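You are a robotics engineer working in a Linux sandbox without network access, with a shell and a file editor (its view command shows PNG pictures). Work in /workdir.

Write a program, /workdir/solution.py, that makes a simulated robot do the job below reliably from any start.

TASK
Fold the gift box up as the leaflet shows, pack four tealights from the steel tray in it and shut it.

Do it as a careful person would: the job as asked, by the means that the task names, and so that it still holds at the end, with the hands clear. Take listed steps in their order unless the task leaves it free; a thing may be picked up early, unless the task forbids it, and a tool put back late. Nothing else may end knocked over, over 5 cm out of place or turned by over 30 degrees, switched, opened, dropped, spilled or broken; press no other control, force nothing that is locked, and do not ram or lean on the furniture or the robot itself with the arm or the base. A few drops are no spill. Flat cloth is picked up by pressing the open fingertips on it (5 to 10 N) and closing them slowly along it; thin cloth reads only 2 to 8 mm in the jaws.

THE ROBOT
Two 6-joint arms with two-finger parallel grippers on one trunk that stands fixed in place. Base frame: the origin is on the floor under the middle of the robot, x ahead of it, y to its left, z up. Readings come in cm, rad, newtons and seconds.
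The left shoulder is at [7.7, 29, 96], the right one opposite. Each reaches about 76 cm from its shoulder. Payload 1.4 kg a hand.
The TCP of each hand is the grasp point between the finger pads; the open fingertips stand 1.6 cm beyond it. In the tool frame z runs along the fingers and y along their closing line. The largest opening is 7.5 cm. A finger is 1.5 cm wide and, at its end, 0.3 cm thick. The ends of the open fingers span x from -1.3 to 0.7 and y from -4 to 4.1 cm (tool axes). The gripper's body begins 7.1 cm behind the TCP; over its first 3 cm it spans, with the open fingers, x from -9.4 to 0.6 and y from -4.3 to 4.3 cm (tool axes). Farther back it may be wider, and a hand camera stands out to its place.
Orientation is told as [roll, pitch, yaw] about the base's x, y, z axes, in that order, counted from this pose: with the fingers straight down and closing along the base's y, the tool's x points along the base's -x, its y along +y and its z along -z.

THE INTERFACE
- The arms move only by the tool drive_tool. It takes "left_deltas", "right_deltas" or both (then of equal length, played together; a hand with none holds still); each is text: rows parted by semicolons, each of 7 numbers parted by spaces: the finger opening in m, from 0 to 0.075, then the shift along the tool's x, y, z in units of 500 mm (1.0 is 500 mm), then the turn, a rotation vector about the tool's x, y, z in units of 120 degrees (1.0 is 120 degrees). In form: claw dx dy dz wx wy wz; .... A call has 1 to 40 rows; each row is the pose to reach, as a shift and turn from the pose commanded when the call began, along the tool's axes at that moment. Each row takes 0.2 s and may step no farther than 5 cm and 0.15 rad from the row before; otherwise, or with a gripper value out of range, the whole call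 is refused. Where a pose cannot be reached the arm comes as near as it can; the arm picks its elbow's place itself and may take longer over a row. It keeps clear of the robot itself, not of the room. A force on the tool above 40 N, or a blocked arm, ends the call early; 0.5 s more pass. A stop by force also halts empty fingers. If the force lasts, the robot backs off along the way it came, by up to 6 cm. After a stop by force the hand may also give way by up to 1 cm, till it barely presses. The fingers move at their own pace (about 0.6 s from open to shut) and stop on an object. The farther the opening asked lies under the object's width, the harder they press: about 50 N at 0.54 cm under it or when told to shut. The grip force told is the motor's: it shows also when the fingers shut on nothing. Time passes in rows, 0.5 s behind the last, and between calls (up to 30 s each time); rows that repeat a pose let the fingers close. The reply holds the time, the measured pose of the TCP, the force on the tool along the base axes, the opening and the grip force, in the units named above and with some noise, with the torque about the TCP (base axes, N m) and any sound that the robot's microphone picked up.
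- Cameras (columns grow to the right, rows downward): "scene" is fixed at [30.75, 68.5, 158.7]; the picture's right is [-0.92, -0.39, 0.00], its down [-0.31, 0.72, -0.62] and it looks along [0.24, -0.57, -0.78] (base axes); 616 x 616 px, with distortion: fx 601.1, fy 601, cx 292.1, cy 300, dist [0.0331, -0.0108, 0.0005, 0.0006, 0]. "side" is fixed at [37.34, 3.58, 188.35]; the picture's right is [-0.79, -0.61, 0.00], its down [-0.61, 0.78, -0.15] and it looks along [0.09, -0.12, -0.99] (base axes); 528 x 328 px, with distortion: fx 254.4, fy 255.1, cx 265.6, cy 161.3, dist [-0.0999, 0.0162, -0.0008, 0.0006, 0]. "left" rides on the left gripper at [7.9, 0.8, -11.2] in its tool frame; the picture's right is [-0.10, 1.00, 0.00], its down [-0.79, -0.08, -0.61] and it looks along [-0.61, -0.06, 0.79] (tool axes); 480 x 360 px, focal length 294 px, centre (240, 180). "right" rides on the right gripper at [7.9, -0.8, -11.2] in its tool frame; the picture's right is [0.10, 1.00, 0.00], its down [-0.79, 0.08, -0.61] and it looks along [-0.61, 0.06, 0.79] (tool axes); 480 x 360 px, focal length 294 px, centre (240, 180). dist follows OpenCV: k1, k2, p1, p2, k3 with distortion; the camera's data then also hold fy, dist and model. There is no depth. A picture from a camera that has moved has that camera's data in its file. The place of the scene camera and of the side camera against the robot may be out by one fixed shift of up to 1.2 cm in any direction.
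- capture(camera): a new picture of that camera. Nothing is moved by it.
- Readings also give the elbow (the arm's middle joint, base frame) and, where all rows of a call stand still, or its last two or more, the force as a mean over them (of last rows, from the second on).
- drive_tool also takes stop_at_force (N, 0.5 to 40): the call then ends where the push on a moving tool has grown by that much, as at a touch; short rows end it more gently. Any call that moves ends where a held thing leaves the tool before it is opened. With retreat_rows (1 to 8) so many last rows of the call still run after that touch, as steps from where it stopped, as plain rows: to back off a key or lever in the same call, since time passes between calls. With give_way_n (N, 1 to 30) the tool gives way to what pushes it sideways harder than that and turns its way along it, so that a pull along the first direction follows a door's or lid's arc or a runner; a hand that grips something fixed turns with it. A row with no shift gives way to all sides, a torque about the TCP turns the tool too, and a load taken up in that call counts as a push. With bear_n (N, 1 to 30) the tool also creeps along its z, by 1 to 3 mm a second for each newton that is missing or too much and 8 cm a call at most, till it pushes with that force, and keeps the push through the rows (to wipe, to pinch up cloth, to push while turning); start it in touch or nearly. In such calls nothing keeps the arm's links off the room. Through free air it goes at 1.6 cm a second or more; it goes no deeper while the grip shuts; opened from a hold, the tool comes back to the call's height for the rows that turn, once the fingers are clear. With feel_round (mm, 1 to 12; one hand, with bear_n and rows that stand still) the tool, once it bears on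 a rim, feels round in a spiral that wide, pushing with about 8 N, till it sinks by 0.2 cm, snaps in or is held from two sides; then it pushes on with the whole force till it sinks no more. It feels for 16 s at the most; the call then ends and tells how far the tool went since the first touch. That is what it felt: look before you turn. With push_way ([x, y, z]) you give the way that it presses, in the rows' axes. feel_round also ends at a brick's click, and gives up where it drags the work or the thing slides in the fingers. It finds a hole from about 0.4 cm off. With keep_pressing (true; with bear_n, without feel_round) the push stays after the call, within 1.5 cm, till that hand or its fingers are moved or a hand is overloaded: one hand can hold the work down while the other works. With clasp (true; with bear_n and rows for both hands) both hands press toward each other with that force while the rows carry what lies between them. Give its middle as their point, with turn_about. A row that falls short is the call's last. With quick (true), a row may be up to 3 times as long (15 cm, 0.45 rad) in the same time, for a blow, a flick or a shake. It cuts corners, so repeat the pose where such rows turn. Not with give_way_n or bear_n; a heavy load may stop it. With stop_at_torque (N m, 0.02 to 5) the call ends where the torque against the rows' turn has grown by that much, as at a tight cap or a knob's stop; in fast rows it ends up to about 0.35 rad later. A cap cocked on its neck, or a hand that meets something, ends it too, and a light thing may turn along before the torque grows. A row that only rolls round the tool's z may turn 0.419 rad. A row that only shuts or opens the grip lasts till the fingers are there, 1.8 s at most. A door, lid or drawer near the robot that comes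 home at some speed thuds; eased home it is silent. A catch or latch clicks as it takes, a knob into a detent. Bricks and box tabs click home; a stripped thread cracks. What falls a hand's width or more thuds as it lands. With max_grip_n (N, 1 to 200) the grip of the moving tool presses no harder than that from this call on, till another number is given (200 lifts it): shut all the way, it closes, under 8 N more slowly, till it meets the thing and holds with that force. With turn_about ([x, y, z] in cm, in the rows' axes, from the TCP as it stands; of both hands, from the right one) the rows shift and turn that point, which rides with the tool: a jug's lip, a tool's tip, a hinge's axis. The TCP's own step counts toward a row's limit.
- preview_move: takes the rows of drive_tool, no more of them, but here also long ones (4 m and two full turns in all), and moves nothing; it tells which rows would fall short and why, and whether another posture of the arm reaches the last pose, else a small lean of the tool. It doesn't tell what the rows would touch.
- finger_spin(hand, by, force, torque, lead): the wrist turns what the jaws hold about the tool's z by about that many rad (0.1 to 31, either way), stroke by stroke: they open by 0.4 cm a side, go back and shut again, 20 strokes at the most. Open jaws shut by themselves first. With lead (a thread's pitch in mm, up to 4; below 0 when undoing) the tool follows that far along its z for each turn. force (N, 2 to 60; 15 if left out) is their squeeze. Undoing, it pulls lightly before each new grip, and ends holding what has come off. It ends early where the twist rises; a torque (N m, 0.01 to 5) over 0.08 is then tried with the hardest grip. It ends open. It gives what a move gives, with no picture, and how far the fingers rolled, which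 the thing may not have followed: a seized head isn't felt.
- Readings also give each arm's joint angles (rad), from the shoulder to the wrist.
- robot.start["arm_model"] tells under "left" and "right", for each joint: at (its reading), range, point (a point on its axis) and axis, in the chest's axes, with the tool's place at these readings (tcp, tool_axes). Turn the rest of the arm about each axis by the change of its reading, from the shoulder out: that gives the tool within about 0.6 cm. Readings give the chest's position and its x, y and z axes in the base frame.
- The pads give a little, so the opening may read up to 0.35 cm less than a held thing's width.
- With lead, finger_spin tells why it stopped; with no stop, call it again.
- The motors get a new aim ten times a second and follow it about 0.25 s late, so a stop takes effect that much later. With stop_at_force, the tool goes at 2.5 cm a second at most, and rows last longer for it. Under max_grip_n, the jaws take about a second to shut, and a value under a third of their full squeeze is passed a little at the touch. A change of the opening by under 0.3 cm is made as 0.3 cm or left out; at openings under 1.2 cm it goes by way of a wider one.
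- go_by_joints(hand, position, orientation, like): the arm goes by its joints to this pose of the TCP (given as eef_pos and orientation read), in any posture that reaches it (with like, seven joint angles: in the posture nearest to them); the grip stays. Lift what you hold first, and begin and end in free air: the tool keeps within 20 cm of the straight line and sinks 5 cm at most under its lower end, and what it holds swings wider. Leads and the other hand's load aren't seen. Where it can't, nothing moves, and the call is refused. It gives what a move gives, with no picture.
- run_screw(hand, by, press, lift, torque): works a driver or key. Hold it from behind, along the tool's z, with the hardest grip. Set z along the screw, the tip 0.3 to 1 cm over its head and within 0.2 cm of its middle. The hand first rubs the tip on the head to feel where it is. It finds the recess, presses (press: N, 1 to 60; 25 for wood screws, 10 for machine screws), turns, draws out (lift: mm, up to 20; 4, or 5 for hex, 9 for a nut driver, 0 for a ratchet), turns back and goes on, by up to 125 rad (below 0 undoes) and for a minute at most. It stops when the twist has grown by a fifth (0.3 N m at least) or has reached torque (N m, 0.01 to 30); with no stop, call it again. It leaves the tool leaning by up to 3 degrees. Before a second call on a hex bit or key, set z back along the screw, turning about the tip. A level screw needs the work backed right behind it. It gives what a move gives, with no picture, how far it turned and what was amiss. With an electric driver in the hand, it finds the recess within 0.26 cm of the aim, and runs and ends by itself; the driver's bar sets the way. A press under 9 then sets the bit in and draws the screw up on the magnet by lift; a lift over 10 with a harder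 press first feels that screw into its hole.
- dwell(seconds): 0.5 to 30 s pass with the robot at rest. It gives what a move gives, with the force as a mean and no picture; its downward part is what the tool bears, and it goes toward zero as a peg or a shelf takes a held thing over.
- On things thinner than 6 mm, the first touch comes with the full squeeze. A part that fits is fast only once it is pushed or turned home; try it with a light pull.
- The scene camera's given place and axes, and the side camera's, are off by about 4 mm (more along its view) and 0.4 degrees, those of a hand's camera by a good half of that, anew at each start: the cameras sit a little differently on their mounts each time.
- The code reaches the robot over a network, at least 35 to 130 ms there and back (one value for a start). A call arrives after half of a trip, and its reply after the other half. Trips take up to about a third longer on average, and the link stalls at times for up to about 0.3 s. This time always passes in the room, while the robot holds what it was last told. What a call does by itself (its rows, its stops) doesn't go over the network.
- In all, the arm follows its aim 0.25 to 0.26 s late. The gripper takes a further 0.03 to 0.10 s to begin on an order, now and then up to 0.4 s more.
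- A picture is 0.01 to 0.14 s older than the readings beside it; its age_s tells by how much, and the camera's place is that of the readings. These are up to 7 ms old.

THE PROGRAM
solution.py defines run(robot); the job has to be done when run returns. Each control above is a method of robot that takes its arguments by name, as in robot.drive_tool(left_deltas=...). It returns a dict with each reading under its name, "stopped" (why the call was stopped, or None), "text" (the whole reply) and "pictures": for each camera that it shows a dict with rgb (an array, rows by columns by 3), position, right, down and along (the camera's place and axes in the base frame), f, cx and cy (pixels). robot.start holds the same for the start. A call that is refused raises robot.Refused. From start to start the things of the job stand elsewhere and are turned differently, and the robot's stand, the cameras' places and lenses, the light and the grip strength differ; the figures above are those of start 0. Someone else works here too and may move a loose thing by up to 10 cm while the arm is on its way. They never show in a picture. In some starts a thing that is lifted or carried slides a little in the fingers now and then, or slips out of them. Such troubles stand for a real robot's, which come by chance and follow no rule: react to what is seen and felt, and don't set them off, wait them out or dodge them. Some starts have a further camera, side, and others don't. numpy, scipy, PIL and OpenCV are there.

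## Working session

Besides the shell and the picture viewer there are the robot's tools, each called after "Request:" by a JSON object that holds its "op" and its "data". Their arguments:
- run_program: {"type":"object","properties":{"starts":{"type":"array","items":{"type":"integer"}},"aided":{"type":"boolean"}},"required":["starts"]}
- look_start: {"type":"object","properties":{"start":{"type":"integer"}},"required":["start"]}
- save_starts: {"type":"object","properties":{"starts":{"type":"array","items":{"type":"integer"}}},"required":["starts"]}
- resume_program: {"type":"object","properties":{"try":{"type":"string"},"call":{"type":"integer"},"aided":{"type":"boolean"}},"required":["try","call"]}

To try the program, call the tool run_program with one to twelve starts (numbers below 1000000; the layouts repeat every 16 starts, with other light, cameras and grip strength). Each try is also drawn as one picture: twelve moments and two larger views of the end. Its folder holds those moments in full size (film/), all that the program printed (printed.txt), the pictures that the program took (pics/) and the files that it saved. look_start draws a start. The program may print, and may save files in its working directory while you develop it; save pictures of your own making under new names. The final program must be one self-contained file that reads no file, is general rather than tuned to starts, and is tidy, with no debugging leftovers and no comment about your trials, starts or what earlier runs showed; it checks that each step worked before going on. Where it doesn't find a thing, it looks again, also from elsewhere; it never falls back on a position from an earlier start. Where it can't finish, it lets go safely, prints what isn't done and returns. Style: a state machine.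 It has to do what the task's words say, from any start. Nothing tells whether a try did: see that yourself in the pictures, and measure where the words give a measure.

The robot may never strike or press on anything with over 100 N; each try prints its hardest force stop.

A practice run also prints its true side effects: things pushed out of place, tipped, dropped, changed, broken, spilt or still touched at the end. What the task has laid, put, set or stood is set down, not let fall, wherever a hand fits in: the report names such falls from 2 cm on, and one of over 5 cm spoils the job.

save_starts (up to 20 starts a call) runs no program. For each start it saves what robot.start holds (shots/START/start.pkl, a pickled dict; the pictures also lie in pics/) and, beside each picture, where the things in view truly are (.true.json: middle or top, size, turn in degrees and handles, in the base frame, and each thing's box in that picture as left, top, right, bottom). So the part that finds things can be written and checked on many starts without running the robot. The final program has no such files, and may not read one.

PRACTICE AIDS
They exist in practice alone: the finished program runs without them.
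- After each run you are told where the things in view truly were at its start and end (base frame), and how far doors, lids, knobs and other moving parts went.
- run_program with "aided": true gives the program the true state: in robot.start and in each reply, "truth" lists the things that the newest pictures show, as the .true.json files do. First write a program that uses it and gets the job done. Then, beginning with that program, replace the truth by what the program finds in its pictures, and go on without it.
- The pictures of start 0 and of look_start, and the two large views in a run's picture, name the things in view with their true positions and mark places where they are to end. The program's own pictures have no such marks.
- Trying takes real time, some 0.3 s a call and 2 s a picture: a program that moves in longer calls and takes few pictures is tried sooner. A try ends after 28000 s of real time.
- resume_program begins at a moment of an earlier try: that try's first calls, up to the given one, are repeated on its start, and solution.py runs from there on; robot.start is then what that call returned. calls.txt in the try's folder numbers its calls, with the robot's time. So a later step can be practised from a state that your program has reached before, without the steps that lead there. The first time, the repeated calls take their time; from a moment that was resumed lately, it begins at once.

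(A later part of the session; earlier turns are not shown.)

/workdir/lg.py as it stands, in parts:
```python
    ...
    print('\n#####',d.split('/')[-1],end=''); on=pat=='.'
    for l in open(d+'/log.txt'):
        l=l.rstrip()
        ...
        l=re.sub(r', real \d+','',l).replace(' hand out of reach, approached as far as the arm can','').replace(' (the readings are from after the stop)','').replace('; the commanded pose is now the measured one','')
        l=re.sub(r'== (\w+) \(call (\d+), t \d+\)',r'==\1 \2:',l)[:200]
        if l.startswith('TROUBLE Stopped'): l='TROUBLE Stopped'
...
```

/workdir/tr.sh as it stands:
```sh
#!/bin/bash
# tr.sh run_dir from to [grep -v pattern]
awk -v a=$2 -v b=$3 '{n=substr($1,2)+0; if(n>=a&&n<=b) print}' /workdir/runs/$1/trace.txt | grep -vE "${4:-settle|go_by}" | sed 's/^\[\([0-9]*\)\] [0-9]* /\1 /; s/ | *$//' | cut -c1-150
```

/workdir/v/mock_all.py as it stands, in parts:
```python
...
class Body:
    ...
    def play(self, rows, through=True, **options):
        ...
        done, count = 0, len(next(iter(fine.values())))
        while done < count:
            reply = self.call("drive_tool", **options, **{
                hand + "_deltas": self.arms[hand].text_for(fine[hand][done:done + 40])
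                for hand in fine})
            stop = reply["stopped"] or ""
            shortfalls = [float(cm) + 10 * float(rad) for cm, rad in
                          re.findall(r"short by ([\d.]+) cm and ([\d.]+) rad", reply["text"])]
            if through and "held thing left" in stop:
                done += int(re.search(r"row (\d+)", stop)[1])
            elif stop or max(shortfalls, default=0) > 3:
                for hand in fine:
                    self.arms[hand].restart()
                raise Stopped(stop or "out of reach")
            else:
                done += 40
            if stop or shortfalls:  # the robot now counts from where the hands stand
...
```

Request:
{"op": "run_program", "data": {"starts": [0,2,3,5,8,11,13,14], "aided": true}}

```text
start 0: the program ran to its end; ended at 327 s after 202 calls; force stops 2, the hardest at 40 N; side effects: gift tray was pushed out of place; picture: runs/081_start0/film.png
truly, at the start (base frame, cm): gift box middle [52.7, 27.2, 74.1], turned -170.0 degrees; tealight middle [52.4, -17.1, 75.4], turned 69.0 degrees; gift box inside top [52.7, 27.1, 74.3], turned -170.0 degrees; tealight middle [53.8, -26.0, 75.4], turned 29.0 degrees; tealight middle [44.3, -18.4, 75.4], turned 49.0 degrees; tealight middle [45.7, -27.3, 75.4], turned 9.0 degrees; gift box right back ear middle [44.3, 14.5, 74.1], turned to 0.0 degrees (shut 90.0, open 0.0); gift box right lid wing middle [47.3, 3.9, 74.1], turned to 0.0 degrees (shut 90.0, open 0.0); gift box right side middle [42.3, 25.3, 74.1], turned to 0.0 degrees (shut 90.0, open 0.0); gift box back wall middle [54.7, 16.4, 74.1], turned to -0.0 degrees (shut 90.0, open 0.0); leaflet middle [48.0, -64.4, 125.3], turned -180.0 degrees; gift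 box lid middle [56.6, 6.0, 74.1], turned to 0.0 degrees (shut 90.0, open 0.0); gift box right front ear middle [40.3, 36.4, 74.1], turned to -0.0 degrees (shut 90.0, open 0.0); gift box lid flap middle [58.5, -3.9, 74.1], turned to 0.0 degrees (shut 90.0, open 0.0); gift box front wall middle [50.7, 38.1, 74.1], turned to -0.0 degrees (shut 90.0, open 0.0); gift box left back ear middle [65.1, 18.3, 74.1], turned to 0.0 degrees (shut 90.0, open 0.0)
truly, at the end (base frame, cm): gift box middle [59.7, 27.7, 74.2], turned 178.0 degrees; tealight middle [50.7, -35.7, 75.4], turned 60.0 degrees; gift box inside top [59.7, 27.5, 74.3], turned 178.0 degrees; tealight middle [50.7, -44.8, 75.4], turned 19.0 degrees; tealight middle [41.7, -36.4, 75.4], turned 42.0 degrees; tealight middle [42.5, -44.7, 75.4], turned 0.0 degrees; gift box right side middle [49.1, 28.0, 74.2], turned to 0.0 degrees (shut 90.0, open 0.0); gift box right back ear middle [48.8, 17.0, 74.2], turned to 0.3 degrees (shut 90.0, open 0.0); gift box right front ear middle [49.5, 39.3, 74.2], turned to 0.1 degrees (shut 90.0, open 0.0); gift box back wall middle [59.3, 16.6, 74.1], turned to -0.0 degrees (shut 90.0, open 0.0); gift box front wall middle [60.0, 38.8, 74.2], turned to 0.3 degrees (shut 90.0, open 0.0); gift box wall top middle [60.1, 41.5, 74.2], turned to -0.1 degrees (shut 90.0, open 0.0); gift box inner wall middle [60.2, 44.2, 74.2], turned to -0.1 degrees (shut 90.0, open 0.0); gift box right lid wing middle [49.4, 6.1, 74.2], turned to 0.0 degrees (shut 90.0, open 0.0); gift box left side middle [70.2, 27.4, 74.2], turned to 0.2 degrees (shut 90.0, open 0.0); gift box lid middle [59.0, 6.1, 74.1], turned to 0.0 degrees (shut 90.0, open 0.0)
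truly, parts that move: gift box right back ear turns from 90 (shut) to 0 (open) degrees: 0 at the start, 0 to 0.3 on the way, 0.3 at the end; gift box right lid wing turns from 90 (shut) to 0 (open) degrees: 0 at the start, 0 to 0 on the way, 0 at the end; gift box right side turns from 90 (shut) to 0 (open) degrees: 0 at the start, 0 to 1.9 on the way, 0 at the end; gift box back wall turns from 90 (shut) to 0 (open) degrees: -0 at the start, -0 to 0.1 on the way, -0 at the end; gift box lid turns from 90 (shut) to 0 (open) degrees: 0 at the start, -0.1 to 0 on the way, 0 at the end; gift box right front ear turns from 90 (shut) to 0 (open) degrees: -0 at the start, -0 to 0.3 on the way, 0.1 at the end; gift box lid flap turns from 90 (shut) to 0 (open) degrees: 0 at the start, 0 to 0 on the way, 0 at the end; gift box front wall turns from 90 (shut) to 0 (open) degrees: -0 at the start, -0 to 0.6 on the way, 0.3 at the end

start 2: the program ran to its end; ended at 433 s after 279 calls; force stops 0; side effects: gift tray was pushed out of place; picture: runs/081_start2/film.png
truly, at the start (base frame, cm): gift box middle [32.5, 18.7, 74.1], turned 6.0 degrees; tealight middle [30.2, -35.4, 75.4], turned 116.0 degrees; gift box inside top [32.5, 18.9, 74.3], turned 6.0 degrees; tealight middle [38.9, -37.6, 75.4], turned 76.0 degrees; tealight middle [40.9, -29.6, 75.4], turned 96.0 degrees; tealight middle [32.2, -27.4, 75.4], turned 136.0 degrees; steel tray middle [35.5, -32.5, 74.6], turned -104.0 degrees; gift box inner wall middle [34.3, 2.3, 74.1], turned to 0.0 degrees (shut 90.0, open 0.0); gift box left front ear middle [23.3, 6.4, 74.1], turned to -0.0 degrees (shut 90.0, open 0.0); gift box wall top middle [34.0, 5.0, 74.1], turned to -0.0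 degrees (shut 90.0, open 0.0); gift box front wall middle [33.7, 7.7, 74.1], turned to -0.0 degrees (shut 90.0, open 0.0); gift box left side middle [22.0, 17.6, 74.1], turned to -0.0 degrees (shut 90.0, open 0.0); gift box right front ear middle [44.3, 8.7, 74.1], turned to -0.0 degrees (shut 90.0, open 0.0); gift box right side middle [43.0, 19.9, 74.1], turned to 0.0 degrees (shut 90.0, open 0.0); leaflet middle [61.3, 8.7, 87.3], turned -106.0 degrees; gift box left back ear middle [20.8, 28.5, 74.1], turned to 0.0 degrees (shut 90.0, open 0.0)
truly, at the end (base frame, cm): gift box middle [38.3, -0.4, 74.2], turned 0.0 degrees; tealight middle [34.1, -43.0, 75.4], turned 128.0 degrees; gift box inside top [38.3, -0.2, 74.3], turned 0.0 degrees; tealight middle [43.1, -43.3, 75.4], turned 88.0 degrees; tealight middle [43.4, -35.2, 75.4], turned 108.0 degrees; tealight middle [34.4, -34.8, 75.4], turned 148.0 degrees; gift box left side middle [30.0, -0.3, 76.6], turned to 86.7 degrees (shut 90.0, open 0.0); gift box left back ear middle [29.5, 10.6, 76.5], turned to -11.0 degrees (shut 90.0, open 0.0); gift box left front ear middle [32.8, -8.9, 76.7], turned to 85.3 degrees (shut 90.0, open 0.0); gift box back wall middle [38.3, 10.7, 74.2], turned to 0.0 degrees (shut 90.0, open 0.0); gift box inner wall middle [38.2, -11.0, 79.4], turned to 70.6 degrees (shut 90.0, open 0.0); gift box front wall middle [38.2, -10.9, 75.7], turned to 40.7 degrees (shut 90.0, open 0.0); gift box wall top middle [38.2, -12.8, 77.6], turned to 29.8 degrees (shut 90.0, open 0.0); gift box right side middle [46.8, -0.4, 76.5], turned to 80.0 degrees (shut 90.0, open 0.0); gift box right front ear middle [43.9, -9.1, 77.0], turned to 81.7 degrees (shut 90.0, open 0.0); gift box right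 back ear middle [46.9, 10.6, 76.5], turned to -0.6 degrees (shut 90.0, open 0.0)
truly, parts that move: gift box inner wall turns from 90 (shut) to 0 (open) degrees: 0 at the start, 0 to 122.2 on the way, 70.6 at the end; gift box left front ear turns from 90 (shut) to 0 (open) degrees: -0 at the start, -29.2 to 149.7 on the way, 85.3 at the end; gift box wall top turns from 90 (shut) to 0 (open) degrees: -0 at the start, -0 to 58.1 on the way, 29.8 at the end; gift box front wall turns from 90 (shut) to 0 (open) degrees: -0 at the start, -0.1 to 92.3 on the way, 40.7 at the end; gift box left side turns from 90 (shut) to 0 (open) degrees: -0 at the start, -0 to 149 on the way, 86.7 at the end; gift box right front ear turns from 90 (shut) to 0 (open) degrees: -0 at the start, -5.6 to 143.9 on the way, 81.7 at the end; gift box right side turns from 90 (shut) to 0 (open) degrees: 0 at the start, 0 to 138.4 on the way, 80 at the end; gift box left back ear turns from 90 (shut) to 0 (open) degrees: 0 at the start, -29.7 to 1.2 on the way, -11 at the end

start 3: the program ran to its end; ended at 299 s after 187 calls; force stops 1, the hardest at 40 N; side effects: gift tray was pushed out of place; gift is still touched; picture: runs/081_start3/film.png
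truly, at the start (base frame, cm): gift box middle [32.5, 29.7, 74.1], turned 166.0 degrees; tealight middle [37.1, -18.6, 75.4], turned 175.0 degrees; gift box inside top [32.5, 29.6, 74.3], turned 166.0 degrees; tealight middle [33.2, -26.7, 75.4], turned -145.0 degrees; tealight middle [40.6, -30.2, 75.4], turned -165.0 degrees; tealight middle [44.5, -22.1, 75.4], turned 155.0 degrees; steel tray middle [38.8, -24.4, 74.6], turned -25.0 degrees; gift box lid middle [27.3, 8.7, 74.1], turned to -0.0 degrees (shut 90.0, open 0.0); gift box left lid wing middle [36.5, 6.1, 74.1], turned to 0.0 degrees (shut 90.0, open 0.0); gift box back wall middle [29.9, 19.0, 74.1], turned to -0.0 degrees (shut 90.0, open 0.0); gift box left back ear middle [40.1, 16.5, 74.1], turned to 0.0 degrees (shut 90.0, open 0.0); gift box lid flap middle [24.9, -1.0, 74.1], turned to 0.0 degrees (shut 90.0, open 0.0); gift box right lid wing middle [18.0, 10.7, 74.1], turned to 0.0 degrees (shut 90.0, open 0.0); gift box right back ear middle [19.6, 21.6, 74.1], turned to 0.0 degrees (shut 90.0, open 0.0); gift box left side middle [42.8, 27.2, 74.1], turned to -0.0 degrees (shut 90.0, open 0.0); gift box right side middle [22.3, 32.3, 74.1], turned to -0.0 degrees (shut 90.0, open 0.0)
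truly, at the end (base frame, cm): gift box middle [39.8, 7.0, 74.1], turned -180.0 degrees; tealight middle [37.6, -37.5, 75.4], turned -160.0 degrees; gift box inside top [39.8, 6.9, 74.3], turned -180.0 degrees; tealight middle [35.1, -44.7, 75.4], turned -121.0 degrees; tealight middle [43.3, -44.7, 75.4], turned -140.0 degrees; tealight middle [43.3, -35.8, 75.4], turned 180.0 degrees; gift box back wall middle [39.9, -4.0, 74.2], turned to 0.2 degrees (shut 90.0, open 0.0); gift box right back ear middle [31.3, -4.0, 76.5], turned to -3.8 degrees (shut 90.0, open 0.0); gift box right side middle [31.4, 7.0, 76.5], turned to 83.2 degrees (shut 90.0, open 0.0); gift box right front ear middle [34.1, 15.9, 76.9], turned to 77.7 degrees (shut 90.0, open 0.0); gift box left back ear middle [49.1, -3.9, 76.3], turned to -0.9 degrees (shut 90.0, open 0.0); gift box left side middle [49.0, 7.1, 76.3], turned to 64.7 degrees (shut 90.0, open 0.0); gift box lid middle [40.0, -14.6, 74.2], turned to -0.2 degrees (shut 90.0, open 0.0); gift box right lid wing middle [30.4, -15.0, 74.2], turned to 0.2 degrees (shut 90.0, open 0.0); gift box front wall middle [39.7, 18.1, 74.2], turned to -0.0 degrees (shut 90.0, open 0.0); gift box left front ear middle [46.3, 15.7, 77.6], turned to 83.4 degrees (shut 90.0, open 0.0)
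truly, parts that move: gift box lid turns from 90 (shut) to 0 (open) degrees: -0 at the start, -0.2 to -0 on the way, -0.2 at the end; gift box left lid wing turns from 90 (shut) to 0 (open) degrees: 0 at the start, 0 to 0.4 on the way, 0.4 at the end; gift box back wall turns from 90 (shut) to 0 (open) degrees: -0 at the start, -0 to 0.2 on the way, 0.2 at the end; gift box left back ear turns from 90 (shut) to 0 (open) degrees: 0 at the start, -8.4 to 0 on the way, -0.9 at the end; gift box lid flap turns from 90 (shut) to 0 (open) degrees: 0 at the start, 0 to 0 on the way, 0 at the end; gift box right lid wing turns from 90 (shut) to 0 (open) degrees: 0 at the start, 0 to 0.2 on the way, 0.2 at the end; gift box right back ear turns from 90 (shut) to 0 (open) degrees: 0 at the start, -17.3 to 0.9 on the way, -3.8 at the end; gift box left side turns from 90 (shut) to 0 (open) degrees: -0 at the start, -0 to 140.1 on the way, 64.7 at the end

start 5: the program ran to its end; ended at 475 s after 335 calls; force stops 3, the hardest at 41 N; side effects: gift tray was pushed out of place; picture: runs/081_start5/film.png
truly, at the start (base frame, cm): gift box middle [29.9, 38.0, 74.1], turned -162.0 degrees; tealight middle [34.6, -19.3, 75.4], turned 21.0 degrees; gift box inside top [29.9, 37.8, 74.3], turned -162.0 degrees; tealight middle [42.3, -16.4, 75.4], turned 41.0 degrees; tealight middle [39.1, -8.0, 75.4], turned 81.0 degrees; tealight middle [31.4, -10.9, 75.4], turned 61.0 degrees; steel tray middle [36.9, -13.6, 74.6], turned -159.0 degrees; gift box lid flap middle [39.9, 7.9, 74.1], turned to 0.0 degrees (shut 90.0, open 0.0); gift box right lid wing middle [27.8, 14.2, 74.1], turned to 0.0 degrees (shut 90.0, open 0.0); gift box right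 back ear middle [23.4, 24.2, 74.1], turned to 0.0 degrees (shut 90.0, open 0.0); gift box back wall middle [33.4, 27.5, 74.1], turned to -0.0 degrees (shut 90.0, open 0.0); gift box lid middle [36.7, 17.5, 74.1], turned to 0.0 degrees (shut 90.0, open 0.0); gift box right side middle [19.9, 34.7, 74.1], turned to 0.0 degrees (shut 90.0, open 0.0); gift box left lid wing middle [45.9, 20.2, 74.1], turned to 0.0 degrees (shut 90.0, open 0.0); gift box left back ear middle [43.4, 30.9, 74.1], turned to 0.0 degrees (shut 90.0, open 0.0); gift box left side middle [39.9, 41.4, 74.1], turned to 0.0 degrees (shut 90.0, open 0.0)
truly, at the end (base frame, cm): gift box middle [38.6, 4.6, 74.2], turned -179.0 degrees; tealight middle [34.8, -44.8, 75.4], turned 0.0 degrees; gift box inside top [38.6, 4.5, 74.3], turned -179.0 degrees; tealight middle [43.0, -44.8, 75.4], turned 20.0 degrees; tealight middle [43.0, -35.7, 75.4], turned 60.0 degrees; tealight middle [34.8, -35.7, 75.4], turned 40.0 degrees; gift box back wall middle [38.8, -6.4, 74.2], turned to -0.0 degrees (shut 90.0, open 0.0); gift box right side middle [30.3, 4.5, 76.6], turned to 85.7 degrees (shut 90.0, open 0.0); gift box inner wall middle [38.4, 14.4, 79.7], turned to 68.4 degrees (shut 90.0, open 0.0); gift box left side middle [46.9, 4.8, 76.6], turned to 85.3 degrees (shut 90.0, open 0.0); gift box wall top middle [38.4, 16.4, 78.2], turned to 31.3 degrees (shut 90.0, open 0.0); gift box right back ear middle [30.2, -6.5, 76.5], turned to -6.5 degrees (shut 90.0, open 0.0); gift box left back ear middle [47.4, -6.2, 76.5], turned to -5.2 degrees (shut 90.0, open 0.0); gift box front wall middle [38.4, 14.8, 76.0], turned to 50.2 degrees (shut 90.0, open 0.0); gift box right front ear middle [33.0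, 13.1, 76.8], turned to 84.4 degrees (shut 90.0, open 0.0); gift box left front ear middle [43.9, 13.1, 76.8], turned to 89.1 degrees (shut 90.0, open 0.0)
truly, parts that move: gift box lid flap turns from 90 (shut) to 0 (open) degrees: 0 at the start, 0 to 0.1 on the way, 0.1 at the end; gift box right lid wing turns from 90 (shut) to 0 (open) degrees: 0 at the start, 0 to 0.3 on the way, 0.3 at the end; gift box right back ear turns from 90 (shut) to 0 (open) degrees: 0 at the start, -22.9 to 0.2 on the way, -6.5 at the end; gift box back wall turns from 90 (shut) to 0 (open) degrees: -0 at the start, -1.4 to 1.9 on the way, -0 at the end; gift box lid turns from 90 (shut) to 0 (open) degrees: 0 at the start, -0.1 to 0.1 on the way, 0.1 at the end; gift box right side turns from 90 (shut) to 0 (open) degrees: 0 at the start, 0 to 146.4 on the way, 85.7 at the end; gift box left lid wing turns from 90 (shut) to 0 (open) degrees: 0 at the start, 0 to 0 on the way, 0 at the end; gift box left back ear turns from 90 (shut) to 0 (open) degrees: 0 at the start, -20.7 to 0 on the way, -5.2 at the end

start 8: the program ran to its end; ended at 481 s after 279 calls; force stops 1, the hardest at 40 N; side effects: gift tray was pushed out of place; gift is still touched; picture: runs/081_start8/film.png
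truly, at the start (base frame, cm): gift box middle [49.7, 36.2, 74.1], turned -156.0 degrees; tealight middle [48.1, -16.2, 75.4], turned 110.0 degrees; gift box inside top [49.8, 36.0, 74.3], turned -156.0 degrees; tealight middle [42.8, -22.4, 75.4], turned 90.0 degrees; tealight middle [49.7, -28.2, 75.4], turned 50.0 degrees; tealight middle [55.0, -22.0, 75.4], turned 70.0 degrees; steel tray middle [48.9, -22.2, 74.6], turned -130.0 degrees; gift box right back ear middle [44.5, 21.8, 74.1], turned to 0.0 degrees (shut 90.0, open 0.0); gift box right lid wing middle [49.7, 12.2, 74.1], turned to 0.0 degrees (shut 90.0, open 0.0); gift box right side middle [40.0, 31.9, 74.1], turned to -0.0 degrees (shut 90.0, open 0.0); gift box back wall middle [54.1, 26.0, 74.1], turned to -0.0 degrees (shut 90.0, open 0.0); gift box lid middle [58.4, 16.3, 74.1], turned to 0.0 degrees (shut 90.0, open 0.0); gift box right front ear middle [35.6, 42.2, 74.1], turned to -0.0 degrees (shut 90.0, open 0.0); gift box lid flap middle [62.4, 7.1, 74.1], turned to 0.0 degrees (shut 90.0, open 0.0)
truly, at the end (base frame, cm): gift box middle [44.7, 3.8, 74.2], turned -180.0 degrees; tealight middle [41.1, -34.7, 75.4], turned 149.0 degrees; gift box inside top [44.7, 3.7, 74.3], turned -180.0 degrees; tealight middle [41.0, -42.9, 75.4], turned 130.0 degrees; tealight middle [50.1, -43.0, 75.4], turned 90.0 degrees; tealight middle [50.1, -34.8, 75.4], turned 109.0 degrees; gift box right side middle [36.1, 3.8, 76.5], turned to 79.5 degrees (shut 90.0, open 0.0); gift box right back ear middle [36.0, -7.3, 76.5], turned to -4.7 degrees (shut 90.0, open 0.0); gift box back wall middle [44.8, -7.2, 74.1], turned to 0.0 degrees (shut 90.0, open 0.0); gift box right front ear middle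 [38.9, 12.4, 77.0], turned to 84.0 degrees (shut 90.0, open 0.0); gift box front wall middle [44.6, 14.9, 74.2], turned to -0.0 degrees (shut 90.0, open 0.0); gift box wall top middle [44.5, 17.6, 74.2], turned to 2.4 degrees (shut 90.0, open 0.0); gift box inner wall middle [44.5, 20.3, 74.7], turned to 10.2 degrees (shut 90.0, open 0.0); gift box left front ear middle [50.3, 12.7, 77.0], turned to 80.0 degrees (shut 90.0, open 0.0); gift box left back ear middle [53.4, -7.1, 76.5], turned to -1.0 degrees (shut 90.0, open 0.0); gift box left side middle [53.2, 3.9, 76.5], turned to 79.6 degrees (shut 90.0, open 0.0)
truly, parts that move: gift box right back ear turns from 90 (shut) to 0 (open) degrees: 0 at the start, -17.8 to 0 on the way, -4.7 at the end; gift box right lid wing turns from 90 (shut) to 0 (open) degrees: 0 at the start, 0 to 0 on the way, 0 at the end; gift box right side turns from 90 (shut) to 0 (open) degrees: -0 at the start, -0 to 144.4 on the way, 79.5 at the end; gift box back wall turns from 90 (shut) to 0 (open) degrees: -0 at the start, -0.5 to 0.2 on the way, 0 at the end; gift box lid turns from 90 (shut) to 0 (open) degrees: 0 at the start, 0 to 0.2 on the way, -0 at the end; gift box right front ear turns from 90 (shut) to 0 (open) degrees: -0 at the start, -17.5 to 148.8 on the way, 84 at the end; gift box lid flap turns from 90 (shut) to 0 (open) degrees: 0 at the start, 0 to 0 on the way, 0 at the end; gift box front wall turns from 90 (shut) to 0 (open) degrees: -0 at the start, -0.1 to 0.7 on the way, -0 at the end

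start 11: the program ran to its end; ended at 464 s after 308 calls; force stops 0; side effects: gift tray was pushed out of place; picture: runs/081_start11/film.png
truly, at the start (base frame, cm): gift box middle [43.1, 37.1, 74.1], turned 164.0 degrees; tealight middle [35.3, -7.2, 75.4], turned -141.0 degrees; gift box inside top [43.1, 37.0, 74.3], turned 164.0 degrees; tealight middle [28.9, -12.4, 75.4], turned -121.0 degrees; tealight middle [34.6, -19.4, 75.4], turned -81.0 degrees; tealight middle [41.0, -14.2, 75.4], turned -101.0 degrees; gift box lid middle [37.3, 16.3, 74.1], turned to 0.0 degrees (shut 90.0, open 0.0); gift box right lid wing middle [28.0, 18.6, 74.1], turned to 0.0 degrees (shut 90.0, open 0.0); steel tray middle [35.0, -13.3, 74.6], turned 39.0 degrees; gift box back wall middle [40.1, 26.5, 74.1], turned to -0.0 degrees (shut 90.0, open 0.0); gift box right back ear middle [30.0, 29.4, 74.1], turned to 0.0 degrees (shut 90.0, open 0.0); gift box lid flap middle [34.6, 6.6, 74.1], turned to 0.0 degrees (shut 90.0, open 0.0); gift box left lid wing middle [46.4, 13.4, 74.1], turned to 0.0 degrees (shut 90.0, open 0.0); gift box left back ear middle [50.3, 23.7, 74.1], turned to 0.0 degrees (shut 90.0, open 0.0); gift box right side middle [33.0, 40.0, 74.1], turned to 0.0 degrees (shut 90.0, open 0.0); gift box left side middle [53.3, 34.3, 74.1], turned to 0.0 degrees (shut 90.0, open 0.0)
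truly, at the end (base frame, cm): gift box middle [36.9, 4.8, 74.2], turned 180.0 degrees; tealight middle [43.6, -37.0, 75.4], turned 178.0 degrees; gift box inside top [36.9, 4.6, 74.3], turned 180.0 degrees; tealight middle [35.4, -36.7, 75.4], turned -162.0 degrees; tealight middle [35.1, -45.8, 75.4], turned -122.0 degrees; tealight middle [43.3, -46.0, 75.4], turned -142.0 degrees; gift box right side middle [28.3, 4.8, 76.5], turned to 79.8 degrees (shut 90.0, open 0.0); gift box right back ear middle [28.0, -6.2, 76.5], turned to -5.7 degrees (shut 90.0, open 0.0); gift box right front ear middle [31.2, 13.4, 77.0], turned to 85.0 degrees (shut 90.0, open 0.0); gift box back wall middle [36.9, -6.3, 74.2], turned to -0.3 degrees (shut 90.0, open 0.0); gift box inner wall middle [37.0, 16.2, 79.5], turned to 71.0 degrees (shut 90.0, open 0.0); gift box front wall middle [37.0, 15.4, 75.6], turned to 36.6 degrees (shut 90.0, open 0.0); gift box left side middle [45.2, 4.7, 76.6], turned to 87.4 degrees (shut 90.0, open 0.0); gift box wall top middle [37.0, 17.5, 77.3], turned to 19.7 degrees (shut 90.0, open 0.0); gift box left front ear middle [42.3, 13.2, 76.7], turned to 87.0 degrees (shut 90.0, open 0.0); gift box left back ear middle [45.5, -6.3, 76.5], turned to -8.3 degrees (shut 90.0, open 0.0)
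truly, parts that move: gift box lid turns from 90 (shut) to 0 (open) degrees: 0 at the start, -0.1 to 0.1 on the way, 0.1 at the end; gift box right lid wing turns from 90 (shut) to 0 (open) degrees: 0 at the start, 0 to 0 on the way, 0 at the end; gift box back wall turns from 90 (shut) to 0 (open) degrees: -0 at the start, -1 to 0.2 on the way, -0.3 at the end; gift box right back ear turns from 90 (shut) to 0 (open) degrees: 0 at the start, -19.2 to 0 on the way, -5.7 at the end; gift box lid flap turns from 90 (shut) to 0 (open) degrees: 0 at the start, 0 to 0 on the way, 0 at the end; gift box left lid wing turns from 90 (shut) to 0 (open) degrees: 0 at the start, 0 to 0 on the way, 0 at the end; gift box left back ear turns from 90 (shut) to 0 (open) degrees: 0 at the start, -28.5 to 0.1 on the way, -8.3 at the end; gift box right side turns from 90 (shut) to 0 (open) degrees: 0 at the start, 0 to 143.1 on the way, 79.8 at the end

start 13: the program ran to its end; ended at 500 s after 325 calls; force stops 3, the hardest at 40 N; side effects: gift tray was pushed out of place; gift is still touched; picture: runs/081_start13/film.png
truly, at the start (base frame, cm): gift box middle [47.4, 37.1, 74.1], turned 19.0 degrees; tealight middle [54.9, -5.4, 75.4], turned 42.0 degrees; gift box inside top [47.4, 37.3, 74.3], turned 19.0 degrees; tealight middle [44.3, -11.3, 75.4], turned -18.0 degrees; tealight middle [47.1, -2.8, 75.4], turned 22.0 degrees; tealight middle [52.1, -13.9, 75.4], turned 2.0 degrees; leaflet middle [43.0, -59.4, 125.3], turned -180.0 degrees; gift box left front ear middle [41.1, 23.0, 74.1], turned to -0.0 degrees (shut 90.0, open 0.0); gift box left side middle [37.4, 33.7, 74.1], turned to 0.0 degrees (shut 90.0, open 0.0); gift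 box inner wall middle [52.8, 21.5, 74.1], turned to 0.0 degrees (shut 90.0, open 0.0); gift box wall top middle [51.9, 24.0, 74.1], turned to -0.0 degrees (shut 90.0, open 0.0); gift box front wall middle [51.0, 26.6, 74.1], turned to -0.0 degrees (shut 90.0, open 0.0); gift box left back ear middle [33.9, 44.1, 74.1], turned to 0.0 degrees (shut 90.0, open 0.0); steel tray middle [49.6, -8.4, 74.6], turned 162.0 degrees; gift box right front ear middle [61.1, 29.9, 74.1], turned to -0.0 degrees (shut 90.0, open 0.0)
truly, at the end (base frame, cm): gift box middle [37.8, -4.1, 74.1], turned 1.0 degrees; tealight middle [48.6, -35.0, 75.4], turned 60.0 degrees; gift box inside top [37.8, -3.9, 74.3], turned 1.0 degrees; tealight middle [40.4, -43.9, 75.4], turned 0.0 degrees; tealight middle [40.5, -34.9, 75.4], turned 40.0 degrees; tealight middle [48.6, -44.0, 75.4], turned 20.0 degrees; gift box back wall middle [37.6, 7.0, 74.2], turned to 0.0 degrees (shut 90.0, open 0.0); gift box left back ear middle [29.1, 6.8, 76.5], turned to -5.1 degrees (shut 90.0, open 0.0); gift box left side middle [29.6, -4.3, 76.6], turned to 88.5 degrees (shut 90.0, open 0.0); gift box wall top middle [37.9, -12.5, 79.0], turned to 75.4 degrees (shut 90.0, open 0.0); gift box right back ear middle [46.4, 7.0, 76.5], turned to -13.2 degrees (shut 90.0, open 0.0); gift box front wall middle [37.9, -12.8, 76.6], turned to 89.6 degrees (shut 90.0, open 0.0); gift box inner wall middle [37.9, -12.1, 76.8], turned to 103.5 degrees (shut 90.0, open 0.0); gift box right side middle [46.0, -4.0, 76.6], turned to 88.5 degrees (shut 90.0, open 0.0); gift box left front ear middle [32.6, -12.5, 76.6], turned to 89.6 degrees (shut 90.0, open 0.0); gift box right front ear middle [43.2, -12.4, 76.6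], turned to 89.6 degrees (shut 90.0, open 0.0)
truly, parts that move: gift box left front ear turns from 90 (shut) to 0 (open) degrees: -0 at the start, -19.9 to 146.7 on the way, 89.6 at the end; gift box left side turns from 90 (shut) to 0 (open) degrees: 0 at the start, 0 to 145.4 on the way, 88.5 at the end; gift box inner wall turns from 90 (shut) to 0 (open) degrees: 0 at the start, -1.4 to 108.6 on the way, 103.5 at the end; gift box wall top turns from 90 (shut) to 0 (open) degrees: -0 at the start, -0.1 to 98 on the way, 75.4 at the end; gift box front wall turns from 90 (shut) to 0 (open) degrees: -0 at the start, -0.7 to 91.1 on the way, 89.6 at the end; gift box left back ear turns from 90 (shut) to 0 (open) degrees: 0 at the start, -20.3 to 0 on the way, -5.1 at the end; gift box right front ear turns from 90 (shut) to 0 (open) degrees: -0 at the start, -33.7 to 158.5 on the way, 89.6 at the end; gift box back wall turns from 90 (shut) to 0 (open) degrees: -0 at the start, -0.8 to 0.4 on the way, 0 at the end

start 14: the program ran to its end; ended at 389 s after 237 calls; force stops 1, the hardest at 40 N; side effects: gift tray was pushed out of place; picture: runs/081_start14/film.png
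truly, at the start (base frame, cm): gift box middle [46.1, 42.2, 74.1], turned 170.0 degrees; tealight middle [47.8, -9.2, 75.4], turned 147.0 degrees; gift box inside top [46.1, 42.1, 74.3], turned 170.0 degrees; tealight middle [36.0, -12.3, 75.4], turned -153.0 degrees; tealight middle [42.8, -16.8, 75.4], turned -173.0 degrees; tealight middle [40.9, -4.8, 75.4], turned 167.0 degrees; gift box right lid wing middle [33.0, 22.2, 74.1], turned to 0.0 degrees (shut 90.0, open 0.0); gift box right back ear middle [33.9, 33.1, 74.1], turned to 0.0 degrees (shut 90.0, open 0.0); gift box lid middle [42.5, 20.9, 74.1], turned to 0.0 degrees (shut 90.0, open 0.0); gift box back wall middle [44.3, 31.3, 74.1], turned to -0.0 degrees (shut 90.0, open 0.0); gift box lid flap middle [40.8, 11.0, 74.1], turned to 0.0 degrees (shut 90.0, open 0.0); gift box right side middle [35.7, 44.0, 74.1], turned to 0.0 degrees (shut 90.0, open 0.0); gift box left lid wing middle [51.9, 19.0, 74.1], turned to 0.0 degrees (shut 90.0, open 0.0); leaflet middle [43.0, -59.4, 125.3], turned -180.0 degrees; gift box left back ear middle [54.7, 29.6, 74.1], turned to 0.0 degrees (shut 90.0, open 0.0); steel tray middle [41.9, -10.8, 74.6], turned -33.0 degrees
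truly, at the end (base frame, cm): gift box middle [40.7, 6.9, 74.2], turned 179.0 degrees; tealight middle [37.5, -35.4, 75.4], turned -161.0 degrees; gift box inside top [40.7, 6.7, 74.3], turned 179.0 degrees; tealight middle [37.4, -44.4, 75.4], turned -121.0 degrees; tealight middle [45.6, -44.5, 75.4], turned -141.0 degrees; tealight middle [45.7, -35.5, 75.4], turned 179.0 degrees; gift box back wall middle [40.5, -4.2, 74.2], turned to 0.0 degrees (shut 90.0, open 0.0); gift box right back ear middle [31.7, -4.0, 76.5], turned to -7.0 degrees (shut 90.0, open 0.0); gift box right side middle [32.1, 7.0, 76.5], turned to 80.4 degrees (shut 90.0, open 0.0); gift box right front ear middle [35.1, 15.0, 77.0], turned to 95.6 degrees (shut 90.0, open 0.0); gift box front wall middle [40.9, 17.9, 74.2], turned to -0.0 degrees (shut 90.0, open 0.0); gift box wall top middle [40.9, 20.7, 74.1], turned to 0.0 degrees (shut 90.0, open 0.0); gift box left front ear middle [46.5, 16.0, 76.9], turned to 72.5 degrees (shut 90.0, open 0.0); gift box inner wall middle [40.9, 23.4, 74.4], turned to 5.7 degrees (shut 90.0, open 0.0); gift box left back ear middle [49.1, -4.3, 76.5], turned to -2.0 degrees (shut 90.0, open 0.0); gift box left side middle [49.2, 6.7, 76.5], turned to 82.1 degrees (shut 90.0, open 0.0)
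truly, parts that move: gift box right lid wing turns from 90 (shut) to 0 (open) degrees: 0 at the start, 0 to 0 on the way, 0 at the end; gift box right back ear turns from 90 (shut) to 0 (open) degrees: 0 at the start, -23.4 to 0 on the way, -7 at the end; gift box lid turns from 90 (shut) to 0 (open) degrees: 0 at the start, 0 to 0.1 on the way, -0 at the end; gift box back wall turns from 90 (shut) to 0 (open) degrees: -0 at the start, -1 to 0.5 on the way, 0 at the end; gift box lid flap turns from 90 (shut) to 0 (open) degrees: 0 at the start, 0 to 0 on the way, 0 at the end; gift box right side turns from 90 (shut) to 0 (open) degrees: 0 at the start, 0 to 146.6 on the way, 80.4 at the end; gift box left lid wing turns from 90 (shut) to 0 (open) degrees: 0 at the start, 0 to 0 on the way, 0 at the end; gift box left back ear turns from 90 (shut) to 0 (open) degrees: 0 at the start, -6.7 to 0 on the way, -2 at the end
```

```bash
cd /workdir; cat > sm.py <<'E'
"""Short summary of runs: sm.py RUN [starts]"""
import sys,glob,re
for d in sorted(glob.glob('/workdir/runs/%s_start*'%sys.argv[1]),key=lambda d:int(d.split('start')[1])):
    if sys.argv[2:] and d.split('start')[1] not in sys.argv[2:]: continue
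    print('##',d.split('/')[-1]); line=''
    for l in open(d+'/log.txt'):
        l=l.strip()
        if l.startswith('=='):
            m=re.match(r'== (\w+) \(call (\d+)',l)
            if line.count(' ')>1: print(line)
            line='%s@%s'%(m[1].replace('raise_','').replace('fold_',''),m[2])
        elif l.startswith('TROUBLE'): line+=' !!'+re.sub(r'stopped in row (\d+) \(\w+ hand\): (.{0,40}).* in ',r'r\1 \2 in ',l[8:]).replace('the ','')[:110]
        elif l.startswith('END'): print(line); line=''; print(' ',' '.join(l.split()[:8]))
        elif l.startswith('[') and '|' in l and 'survey' not in l:
            a=[re.sub(r'~\d+','',w) for w in l.split('|')[1].split()]; n=l.split(']')[0][1:]
            if a or 'LOST' in l: line+=' %s:%s%s'%(n,','.join(a),'LOST' if 'LOST' in l else '')
        elif '!!' in l and 'held thing' not in l: line+=' %s!%s'%(l.split(']')[0][1:],'F' if 'force' in l else 'B' if 'blocked' in l else 'S' if 'short' in l else 'click' if 'click' in l else '?')
        elif l.startswith(('Traceback','ENOUGH')) or 'Error' in l: line+=' '+l[:80]
    if line: print(line)
E
python sm.py 081
```

```text
## 081_start0
first_side@28 !!Failed side+ does not stay up in raise_first_side/raise_side/fold_up
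first_side@88 124!F 141!F !!Failed side+ does not stay up in raise_first_side/raise_side/fold_up
first_side@147 195:s+=4(1) !!Failed side+ does not stay up in raise_first_side/raise_side/fold_up
  END raise_first_side call 202 t 327 real 590
## 081_start2
first_side@26 41:s+=6(10) 50:s+=23(26) 62:s+=81(80)
near_side@62 73:s+=88(80)* 77:s+=88(80)* 80:s+=88(80)* 90:s+=88(80)*,s-=15(14) 102:s+=88(79)*,s-=70(67) 110:s+=88(79)*,s-=87(86),fe-=0(-11)*,be-=1(-11)*
front_ears@110 115:s+=87(79)*,fe-=0(-11)*,be-=1(-11)* 119:s+=87(79)*,be-=1(-11)* 132:s+=87(64)*,fe+=-2(82)*,fe-=-10(-11?),be-=1(-11)* 144:s+=66(64),fe+=85(82),be-=1(-11)* 147:be-=1(-11)* 161:s-=82(82),fe-=86(85),be-=1(-11)* 171:s+=85(80),be-=0(-11)*
front_wall@171 175:s+=87(80)*,be-=0(-11)* 180!B 186!B 192!B !!Failed inner wall's edge slips off finger in raise_front_wall/sweep_front
front_wall@197 201:rim=6(4?),in=6(11?),s+=82(80),be-=0(-11)* 205:be-=0(-11)* 225:fr=53(51),rim=24(14),in=23(32),be-=0(-11)*
roll_front_wall@225 228:be-=0(-11)* 251:rim=46(30)*,in=54(71)*,be-=0(-11)*
roll_front_wall@251 254:rim=46(30)*,in=54(71)*,be-=0(-11)* 272:fr=42(41),rim=50(30)*,in=49(71)*,be-=0(-11)* !!Failed box has left its place in roll_front_wall/tuck_front/look 279:rim=50(30)*,in=49(71)*,be-=0(-11)*LOST !!Lost box is not where it was in recover/carry/look
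  END roll_front_wall call 279 t 433 real 874
## 081_start3
first_side@27 43:s-=16(20) 53:s-=79(81)
near_side@53 78:s+=9(5) 82!F 86:s+=14(9) 97:s+=56(53) 105:s+=81(83)
front_ears@105 128:s+=75(70),fe+=81(78) 144:s-=78(65)*,fe-=80(84) 154:s+=51(83)*,s-=71(65)*
front_ears@176 187:s+=49(83)* ENOUGH in fold_front_ears
  END fold_front_ears call 187 t 299 real 621
## 081_start5
first_side@25 37!F 41:s-=5(6) 47!F !!Stopped r2 force on tool passed its limit a in raise_first_side/raise_side/fold_up
first_side@49 52:s-=19(21) 66:s-=73(71)
near_side@91 112!S 113!S 116:s+=15(12) 120!S 121!S 129!F 145:s+=73(73) 155:s+=84(85),fe+=0(-7)*,be+=-5(-7)
front_ears@155 160:fe+=0(-7)* 164:fe+=-6(-7),fe-=-4(-5?) 177:fe+=80(84) 192:s-=80(70)*,fe-=75(84)*
front_wall@192 195:s-=75(70),fe-=83(84) !!Failed inner wall's edge slips off finger in raise_front_wall/sweep_front
front_wall@214 218:rim=5(2?),in=5(19?),fe-=85(91)* 222:rim=11(2),in=12(19),fe-=89(91) 242:fr=53(52),rim=20(9),in=20(32),fe+=86(84)
roll_front_wall@266 269:rim=47(30)*,in=53(70)*,s-=73(85)* 289:rim=47(30)*,in=52(72)*,s-=82(85)
roll_front_wall@289 292:rim=47(30)*,in=52(72)* 312:fr=40(40),rim=30(30),in=30(29),fe+=81(84)
roll_front_wall@312 335:fr=47(50),rim=49(31)*,in=53(68) ENOUGH in roll_front_wall
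  END roll_front_wall call 335 t 475 real 976
## 081_start8
first_side@27 69:s+=11(11) 78:s+=18(19) 90:s+=63(62)
far_side@90 124:s-=6(5) 133:s-=22(24) 145:s-=79(80)
near_side@145 164!F !!Stopped r10 force on tool passed its limit a in raise_near_side/raise_side/fold_up
front_ears@180 202:fe+=81(84) 205:fe+=100(84?) 218:fe+=100(84)*,fe-=84(80) 228:fe+=85(84),fe-=79(80)
front_wall@228 236!B 243!B !!Failed inner wall's edge slips off finger in raise_front_wall/sweep_front
front_wall@254 266!B 272!B !!Failed inner wall's edge slips off finger in raise_front_wall/sweep_front
  END raise_front_wall call 279 t 481 real 901
## 081_start11
first_side@26 42:s+=15(17) 54:s+=66(68)
far_side@54 82:s-=7(5) 91:s-=20(24) 103:s-=76(79) 112:s-=86(87),fe-=-0(-10)*,be-=0(-10)*
near_side@112 116:fe-=-0(-10)*,be-=0(-10)* 122:s-=82(86),fe-=-0(-10)*,be-=0(-10)* 125:fe-=-0(-10)*,be-=0(-10)* 128:fe-=-0(-10)*,be-=0(-10)* 136:s+=82(84),fe+=0(-6)*,fe-=-0(-10)*,be-=-0(-10)*
front_ears@136 141:fe+=0(-6)*,fe-=-10(-10?),be-=-1(-10)* 145:be-=-1(-10)* 159:fe+=80(85),be-=-1(-10)* 162:fe+=85(85?),be-=-1(-10)* 175:s-=81(72)*,fe-=75(82)*,be-=-1(-9)*
front_wall@175 178:s-=81(72)*,fe-=82(82),be-=-1(-9)* !!Failed inner wall's edge slips off finger in raise_front_wall/sweep_front
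front_wall@201 205:rim=6(5?),in=6(14?),s-=72(70),fe-=87(87),be-=-1(-8)* 209:be-=-1(-8)* 228:fr=51(52),rim=23(14),in=19(24),s-=81(78),be-=-2(-8)*
roll_front_wall@228 231:be-=-2(-8)* 252:rim=49(30)*,in=53(70)*,s-=81(88)*,be-=-2(-8)*
roll_front_wall@252 255:rim=49(30)*,in=53(70)*,be-=-2(-8)* 274:fr=18(20),rim=49(29)*,in=55(71)*,s-=91(88),be-=-2(-8)*
roll_front_wall@274 277:rim=49(29)*,in=55(71)*,be-=-2(-8)* 295:fr=34(37),rim=51(20)*,in=46(71)*,s+=77(84)*,be-=-2(-8)* !!Failed box has left its place in roll_front_wall/tuck_front/look 302:rim=49(20)*,in=47(71)*,s+=82(84),be-=-2(-8)* 308:rim=49(20)*,in=47(71)*,be-=-2(-8)*LOST !!Lost box is not where it was in recover/carry/look
  END roll_front_wall call 308 t 464 real 955
## 081_start13
first_side@28 48!F 56!F 60:s-=4(1) 64!F 77:s-=10(9) 86:s-=16(17) !!Failed side- does not stay up in raise_first_side/raise_side/fold_up
far_side@106 131:s+=7(5) 140:s+=21(25) 153:s+=78(80) 163:s+=84(88),fe+=-0(-13)*,be+=-0(-13)*
near_side@163 167:fe+=-1(-13)*,be+=-0(-13)* 175:fe+=-1(-13)*,be+=-0(-13)* 179:fe+=-1(-13)*,be+=1(-13)* 182:fe+=-1(-13)*,be+=1(-13)* 190:fe+=-1(-13)*,be+=1(-13)*,s-=84(84)
front_ears@190 195:be+=1(-13)* 199:fe+=-1(-13)*,be+=1(-13)* 212:s+=86(73)*,fe+=50(88)*,be+=1(-13)* 222:s+=79(73)*,fe+=95(93),be+=1(-13)*,fe-=-4(-5) 225:be+=1(-13)* 238:be+=1(-13)*,s-=79(80),fe-=85(84) 248:s+=86(88),be+=1(-13)*
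front_wall@248 251:be+=1(-13)* 256!B 268!B !!Failed inner wall's edge slips off finger in raise_front_wall/sweep_front
front_wall@273 277:rim=6(5?),in=6(6?),be+=1(-13)* 281:fe+=91(93),be+=1(-13)* 299:fr=54(51),rim=21(34),in=24(14),be+=1(-13)*
roll_front_wall@299 302:be+=1(-13)* 325:fr=89(90),rim=90(75),in=90(104),s+=80(88)*,fe+=95(90),be+=1(-13)*,s-=80(88)*,fe-=82(90)*
roll_front_wall@325
  END fold_back_ears call 325 t 500 real 953
## 081_start14
first_side@28 53:s+=19(17) 64:s+=67(68)
far_side@64 90:s-=14(18) 101:s-=78(80) 106!B !!Stopped r17 arm was blocked (hand on something o in raise_far_side/raise_side/fold_up
front_ears@132 137:fe+=-0(-7)*,be+=0(-7)* 141:be+=0(-7)* 154:fe+=46(86)*,be+=0(-7)* 166:fe+=45(92)*,be+=0(-7)* 177:fe+=47(96)*,be+=0(-7)* !!Failed front ear+ does not stay in in fold_front_ears/fold_ear
front_ears@180 184:fe+=48(96)*,be+=0(-7)* 188:fe+=48(96)*,be+=0(-7)* 199:fe+=96(96),be+=0(-7)* 202:be+=0(-7)* 215:be+=0(-7)*,s-=79(66)*,fe-=81(72)*
front_wall@215 218:be+=0(-7)*,s-=78(66)*,fe-=83(72)* 222!F 229!B 236!B !!Failed inner wall's edge slips off finger in raise_front_wall/sweep_front
  END raise_front_wall call 237 t 388 real 775
```

```bash
cd /workdir && ./tr.sh 081_start0 33 70 'go_by|look|release'; echo; ./tr.sh 081_start8 33 80 'go_by|look|release|settle';  echo; ./tr.sh 081_start2 176 196 'go_by|look|release|settle'; grep -h "!!" runs/081_start2/log.txt | sed -n 3,4p
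```

```text
36 nick l 10.3,-0.0,1.0 err 0.5,-0.0,-0.2 g7.5 N0 F3
37 nick/settle l 9.6,0.1,1.2 err -0.2,0.1,-0.0 g7.5 N0 F4
38 nick/settle l 9.8,0.1,1.2 err -0.0,0.1,-0.0 g7.5 N0 F3
39 nick l 10.0,-0.0,0.1 err 0.9,-0.0,0.2 g5.1 N15 F17 |  | 53.0 27.2 -170
40 nick l 9.8,-0.1,1.1 err 0.2,-0.1,-0.4 g4.4 N0 F14 |  | 53.2 27.3 -170
45 nick l 10.1,-0.1,1.2 err 0.3,-0.1,-0.1 g7.5 N0 F2
46 nick/settle l 9.5,0.2,1.2 err -0.3,0.2,-0.0 g7.5 N0 F4
47 nick/settle l 9.9,0.1,1.2 err 0.1,0.1,-0.0 g7.5 N0 F2
48 nick l 10.1,-0.1,0.0 err 1.1,-0.1,0.1 g5.0 N11 F18 | s+=2 | 53.3 27.3 -170
49 nick l 9.8,0.1,1.0 err 0.0,0.2,-0.3 g4.2 N0 F13 | s+=0 | 53.4 27.3 -170
54 nick l 10.1,-0.1,1.2 err 0.3,-0.1,-0.1 g7.5 N0 F2
55 nick/settle l 9.8,-0.0,1.1 err 0.1,-0.0,-0.1 g7.5 N0 F5
56 nick l 10.2,-0.1,0.0 err 1.1,-0.1,0.1 g4.9 N10 F18 | s+=1 | 53.6 27.4 -171
57 nick l 9.8,0.2,1.0 err -0.0,0.2,-0.3 g4.2 N0 F15 | s+=0
62 nick l 10.1,-0.1,1.3 err 0.4,-0.1,0.1 g7.5 N0 F2
63 nick/settle l 9.1,0.1,1.4 err -0.7,0.1,0.2 g7.5 N0 F1
64 nick/settle l 9.6,-0.0,1.4 err -0.2,-0.0,0.1 g7.5 N0 F1
65 nick l 10.1,-0.2,0.0 err 1.0,-0.2,0.1 g5.0 N12 F18 | s+=2 | 53.6 27.4 -171
66 nick l 9.9,0.2,1.0 err 0.2,0.2,-0.4 g4.3 N0 F12 | s+=0 | 53.8 27.5 -171

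35 nick l 10.4,-0.2,1.2 err 0.6,-0.2,-0.0 g7.5 N0 F3
37 nick l 10.0,-0.3,-0.0 err 1.0,-0.3,0.1 g5.1 N18 F18 |  | 50.0 36.2 -157
38 nick l 9.8,-0.4,1.3 err 0.1,-0.4,-0.1 g4.3 N0 F20 |  | 50.2 36.3 -157
43 nick l 10.5,-0.2,1.2 err 0.7,-0.2,-0.1 g7.5 N0 F2
46 nick l 10.3,-0.3,-0.1 err 1.2,-0.3,0.0 g5.1 N17 F18 |  | 50.0 36.3 -157
47 nick l 9.9,-0.4,1.3 err 0.0,-0.4,-0.1 g4.3 N0 F19 |  | 50.2 36.3 -157
52 nick l 10.4,-0.3,1.0 err 0.7,-0.3,-0.2 g7.5 N0 F1
55 nick l 10.0,-0.3,-0.0 err 1.0,-0.3,0.1 g5.1 N17 F19 |  | 50.1 36.3 -157
56 nick l 9.8,-0.4,1.2 err 0.1,-0.4,-0.2 g4.3 N0 F19 |  | 50.4 36.4 -157
61 nick l 10.6,-0.2,1.3 err 0.8,-0.2,0.0 g7.5 N0 F3
64 nick l 10.2,-0.3,-0.0 err 1.1,-0.3,0.1 g4.9 N8 F17 | s+=1 | 50.3 36.4 -157
65 nick l 9.8,-0.4,1.3 err -0.0,-0.4,-0.0 g4.5 N16 F20 | s+=33 | 50.4 36.4 -157
70 nick l 10.3,-0.2,1.2 err 0.5,-0.2,-0.0 g7.4 N0 F2
73 nick l 10.2,-0.4,0.1 err 1.1,-0.4,0.1 g4.9 N8 F17 | s+=13 | 49.7 36.2 -157
74 nick l 9.8,-0.5,1.3 err 0.0,-0.5,-0.1 g4.4 N13 F20 | s+=45 | 49.8 36.3 -157
79 scoop l 10.9,-0.2,2.4 err 0.4,-0.2,-0.0 g6.6 N0 F2

176 <genexpr>/nick r -0.5,-15.8,1.2 err -0.5,-0.1,-0.0 g7.5 N0 F2
179 <genexpr>/nick r -0.2,-15.7,-0.1 err -0.2,-0.7,-0.0 g5.5 N11 F14
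180 <genexpr>/nick r -0.6,-15.4,3.3 err -0.6,-0.5,1.4 g4.8 N0 F3 | in=1 fe+=102 s+=86 rim=2
182 <genexpr>/nick r -0.5,-15.3,0.7 err -0.5,0.3,-0.5 g7.5 N0 F2
185 <genexpr>/nick r 0.1,-15.7,-0.1 err 0.1,-0.7,-0.0 g5.6 N13 F18 |  | 36.9 -4.9 0
186 <genexpr>/nick r -0.4,-15.3,3.2 err -0.4,-0.5,1.2 g4.8 N0 F4 | in=4 fe+=100 s+=87 rim=4 | 37.0 -4.9 0
188 <genexpr>/nick r -0.5,-15.3,0.6 err -0.5,0.3,-0.6 g7.3 N0 F1
191 <genexpr>/nick r 0.2,-15.5,-0.1 err 0.2,-0.6,-0.0 g5.5 N6 F17 |  | 37.2 -4.6 2
192 <genexpr>/nick r 0.8,-14.2,2.3 err 0.8,0.5,0.4 g4.7 N0 F4 | in=11 fe+=95 s+=92 | 38.6 -3.3 1
194 recover/let_go l -1.2,2.7,8.3 err 1.9,-3.6,7.6 g2.0 N0 F3 |  | 37.6 -3.2 0
195 let_go/rise l -0.1,5.4,19.5 err 3.0,-0.9,8.5 g2.0 N0 F3
196 recover/let_go r -0.1,-10.0,7.8 err -0.1,0.1,-0.4 g7.5 N0 F4
   [180] <genexpr>/nick !! ['stopped in row 20 (right hand): the arm was blocked (hand on something outside)']
   [186] <genexpr>/nick !! ['stopped in row 20 (right hand): the arm was blocked (hand on something outside)']
```

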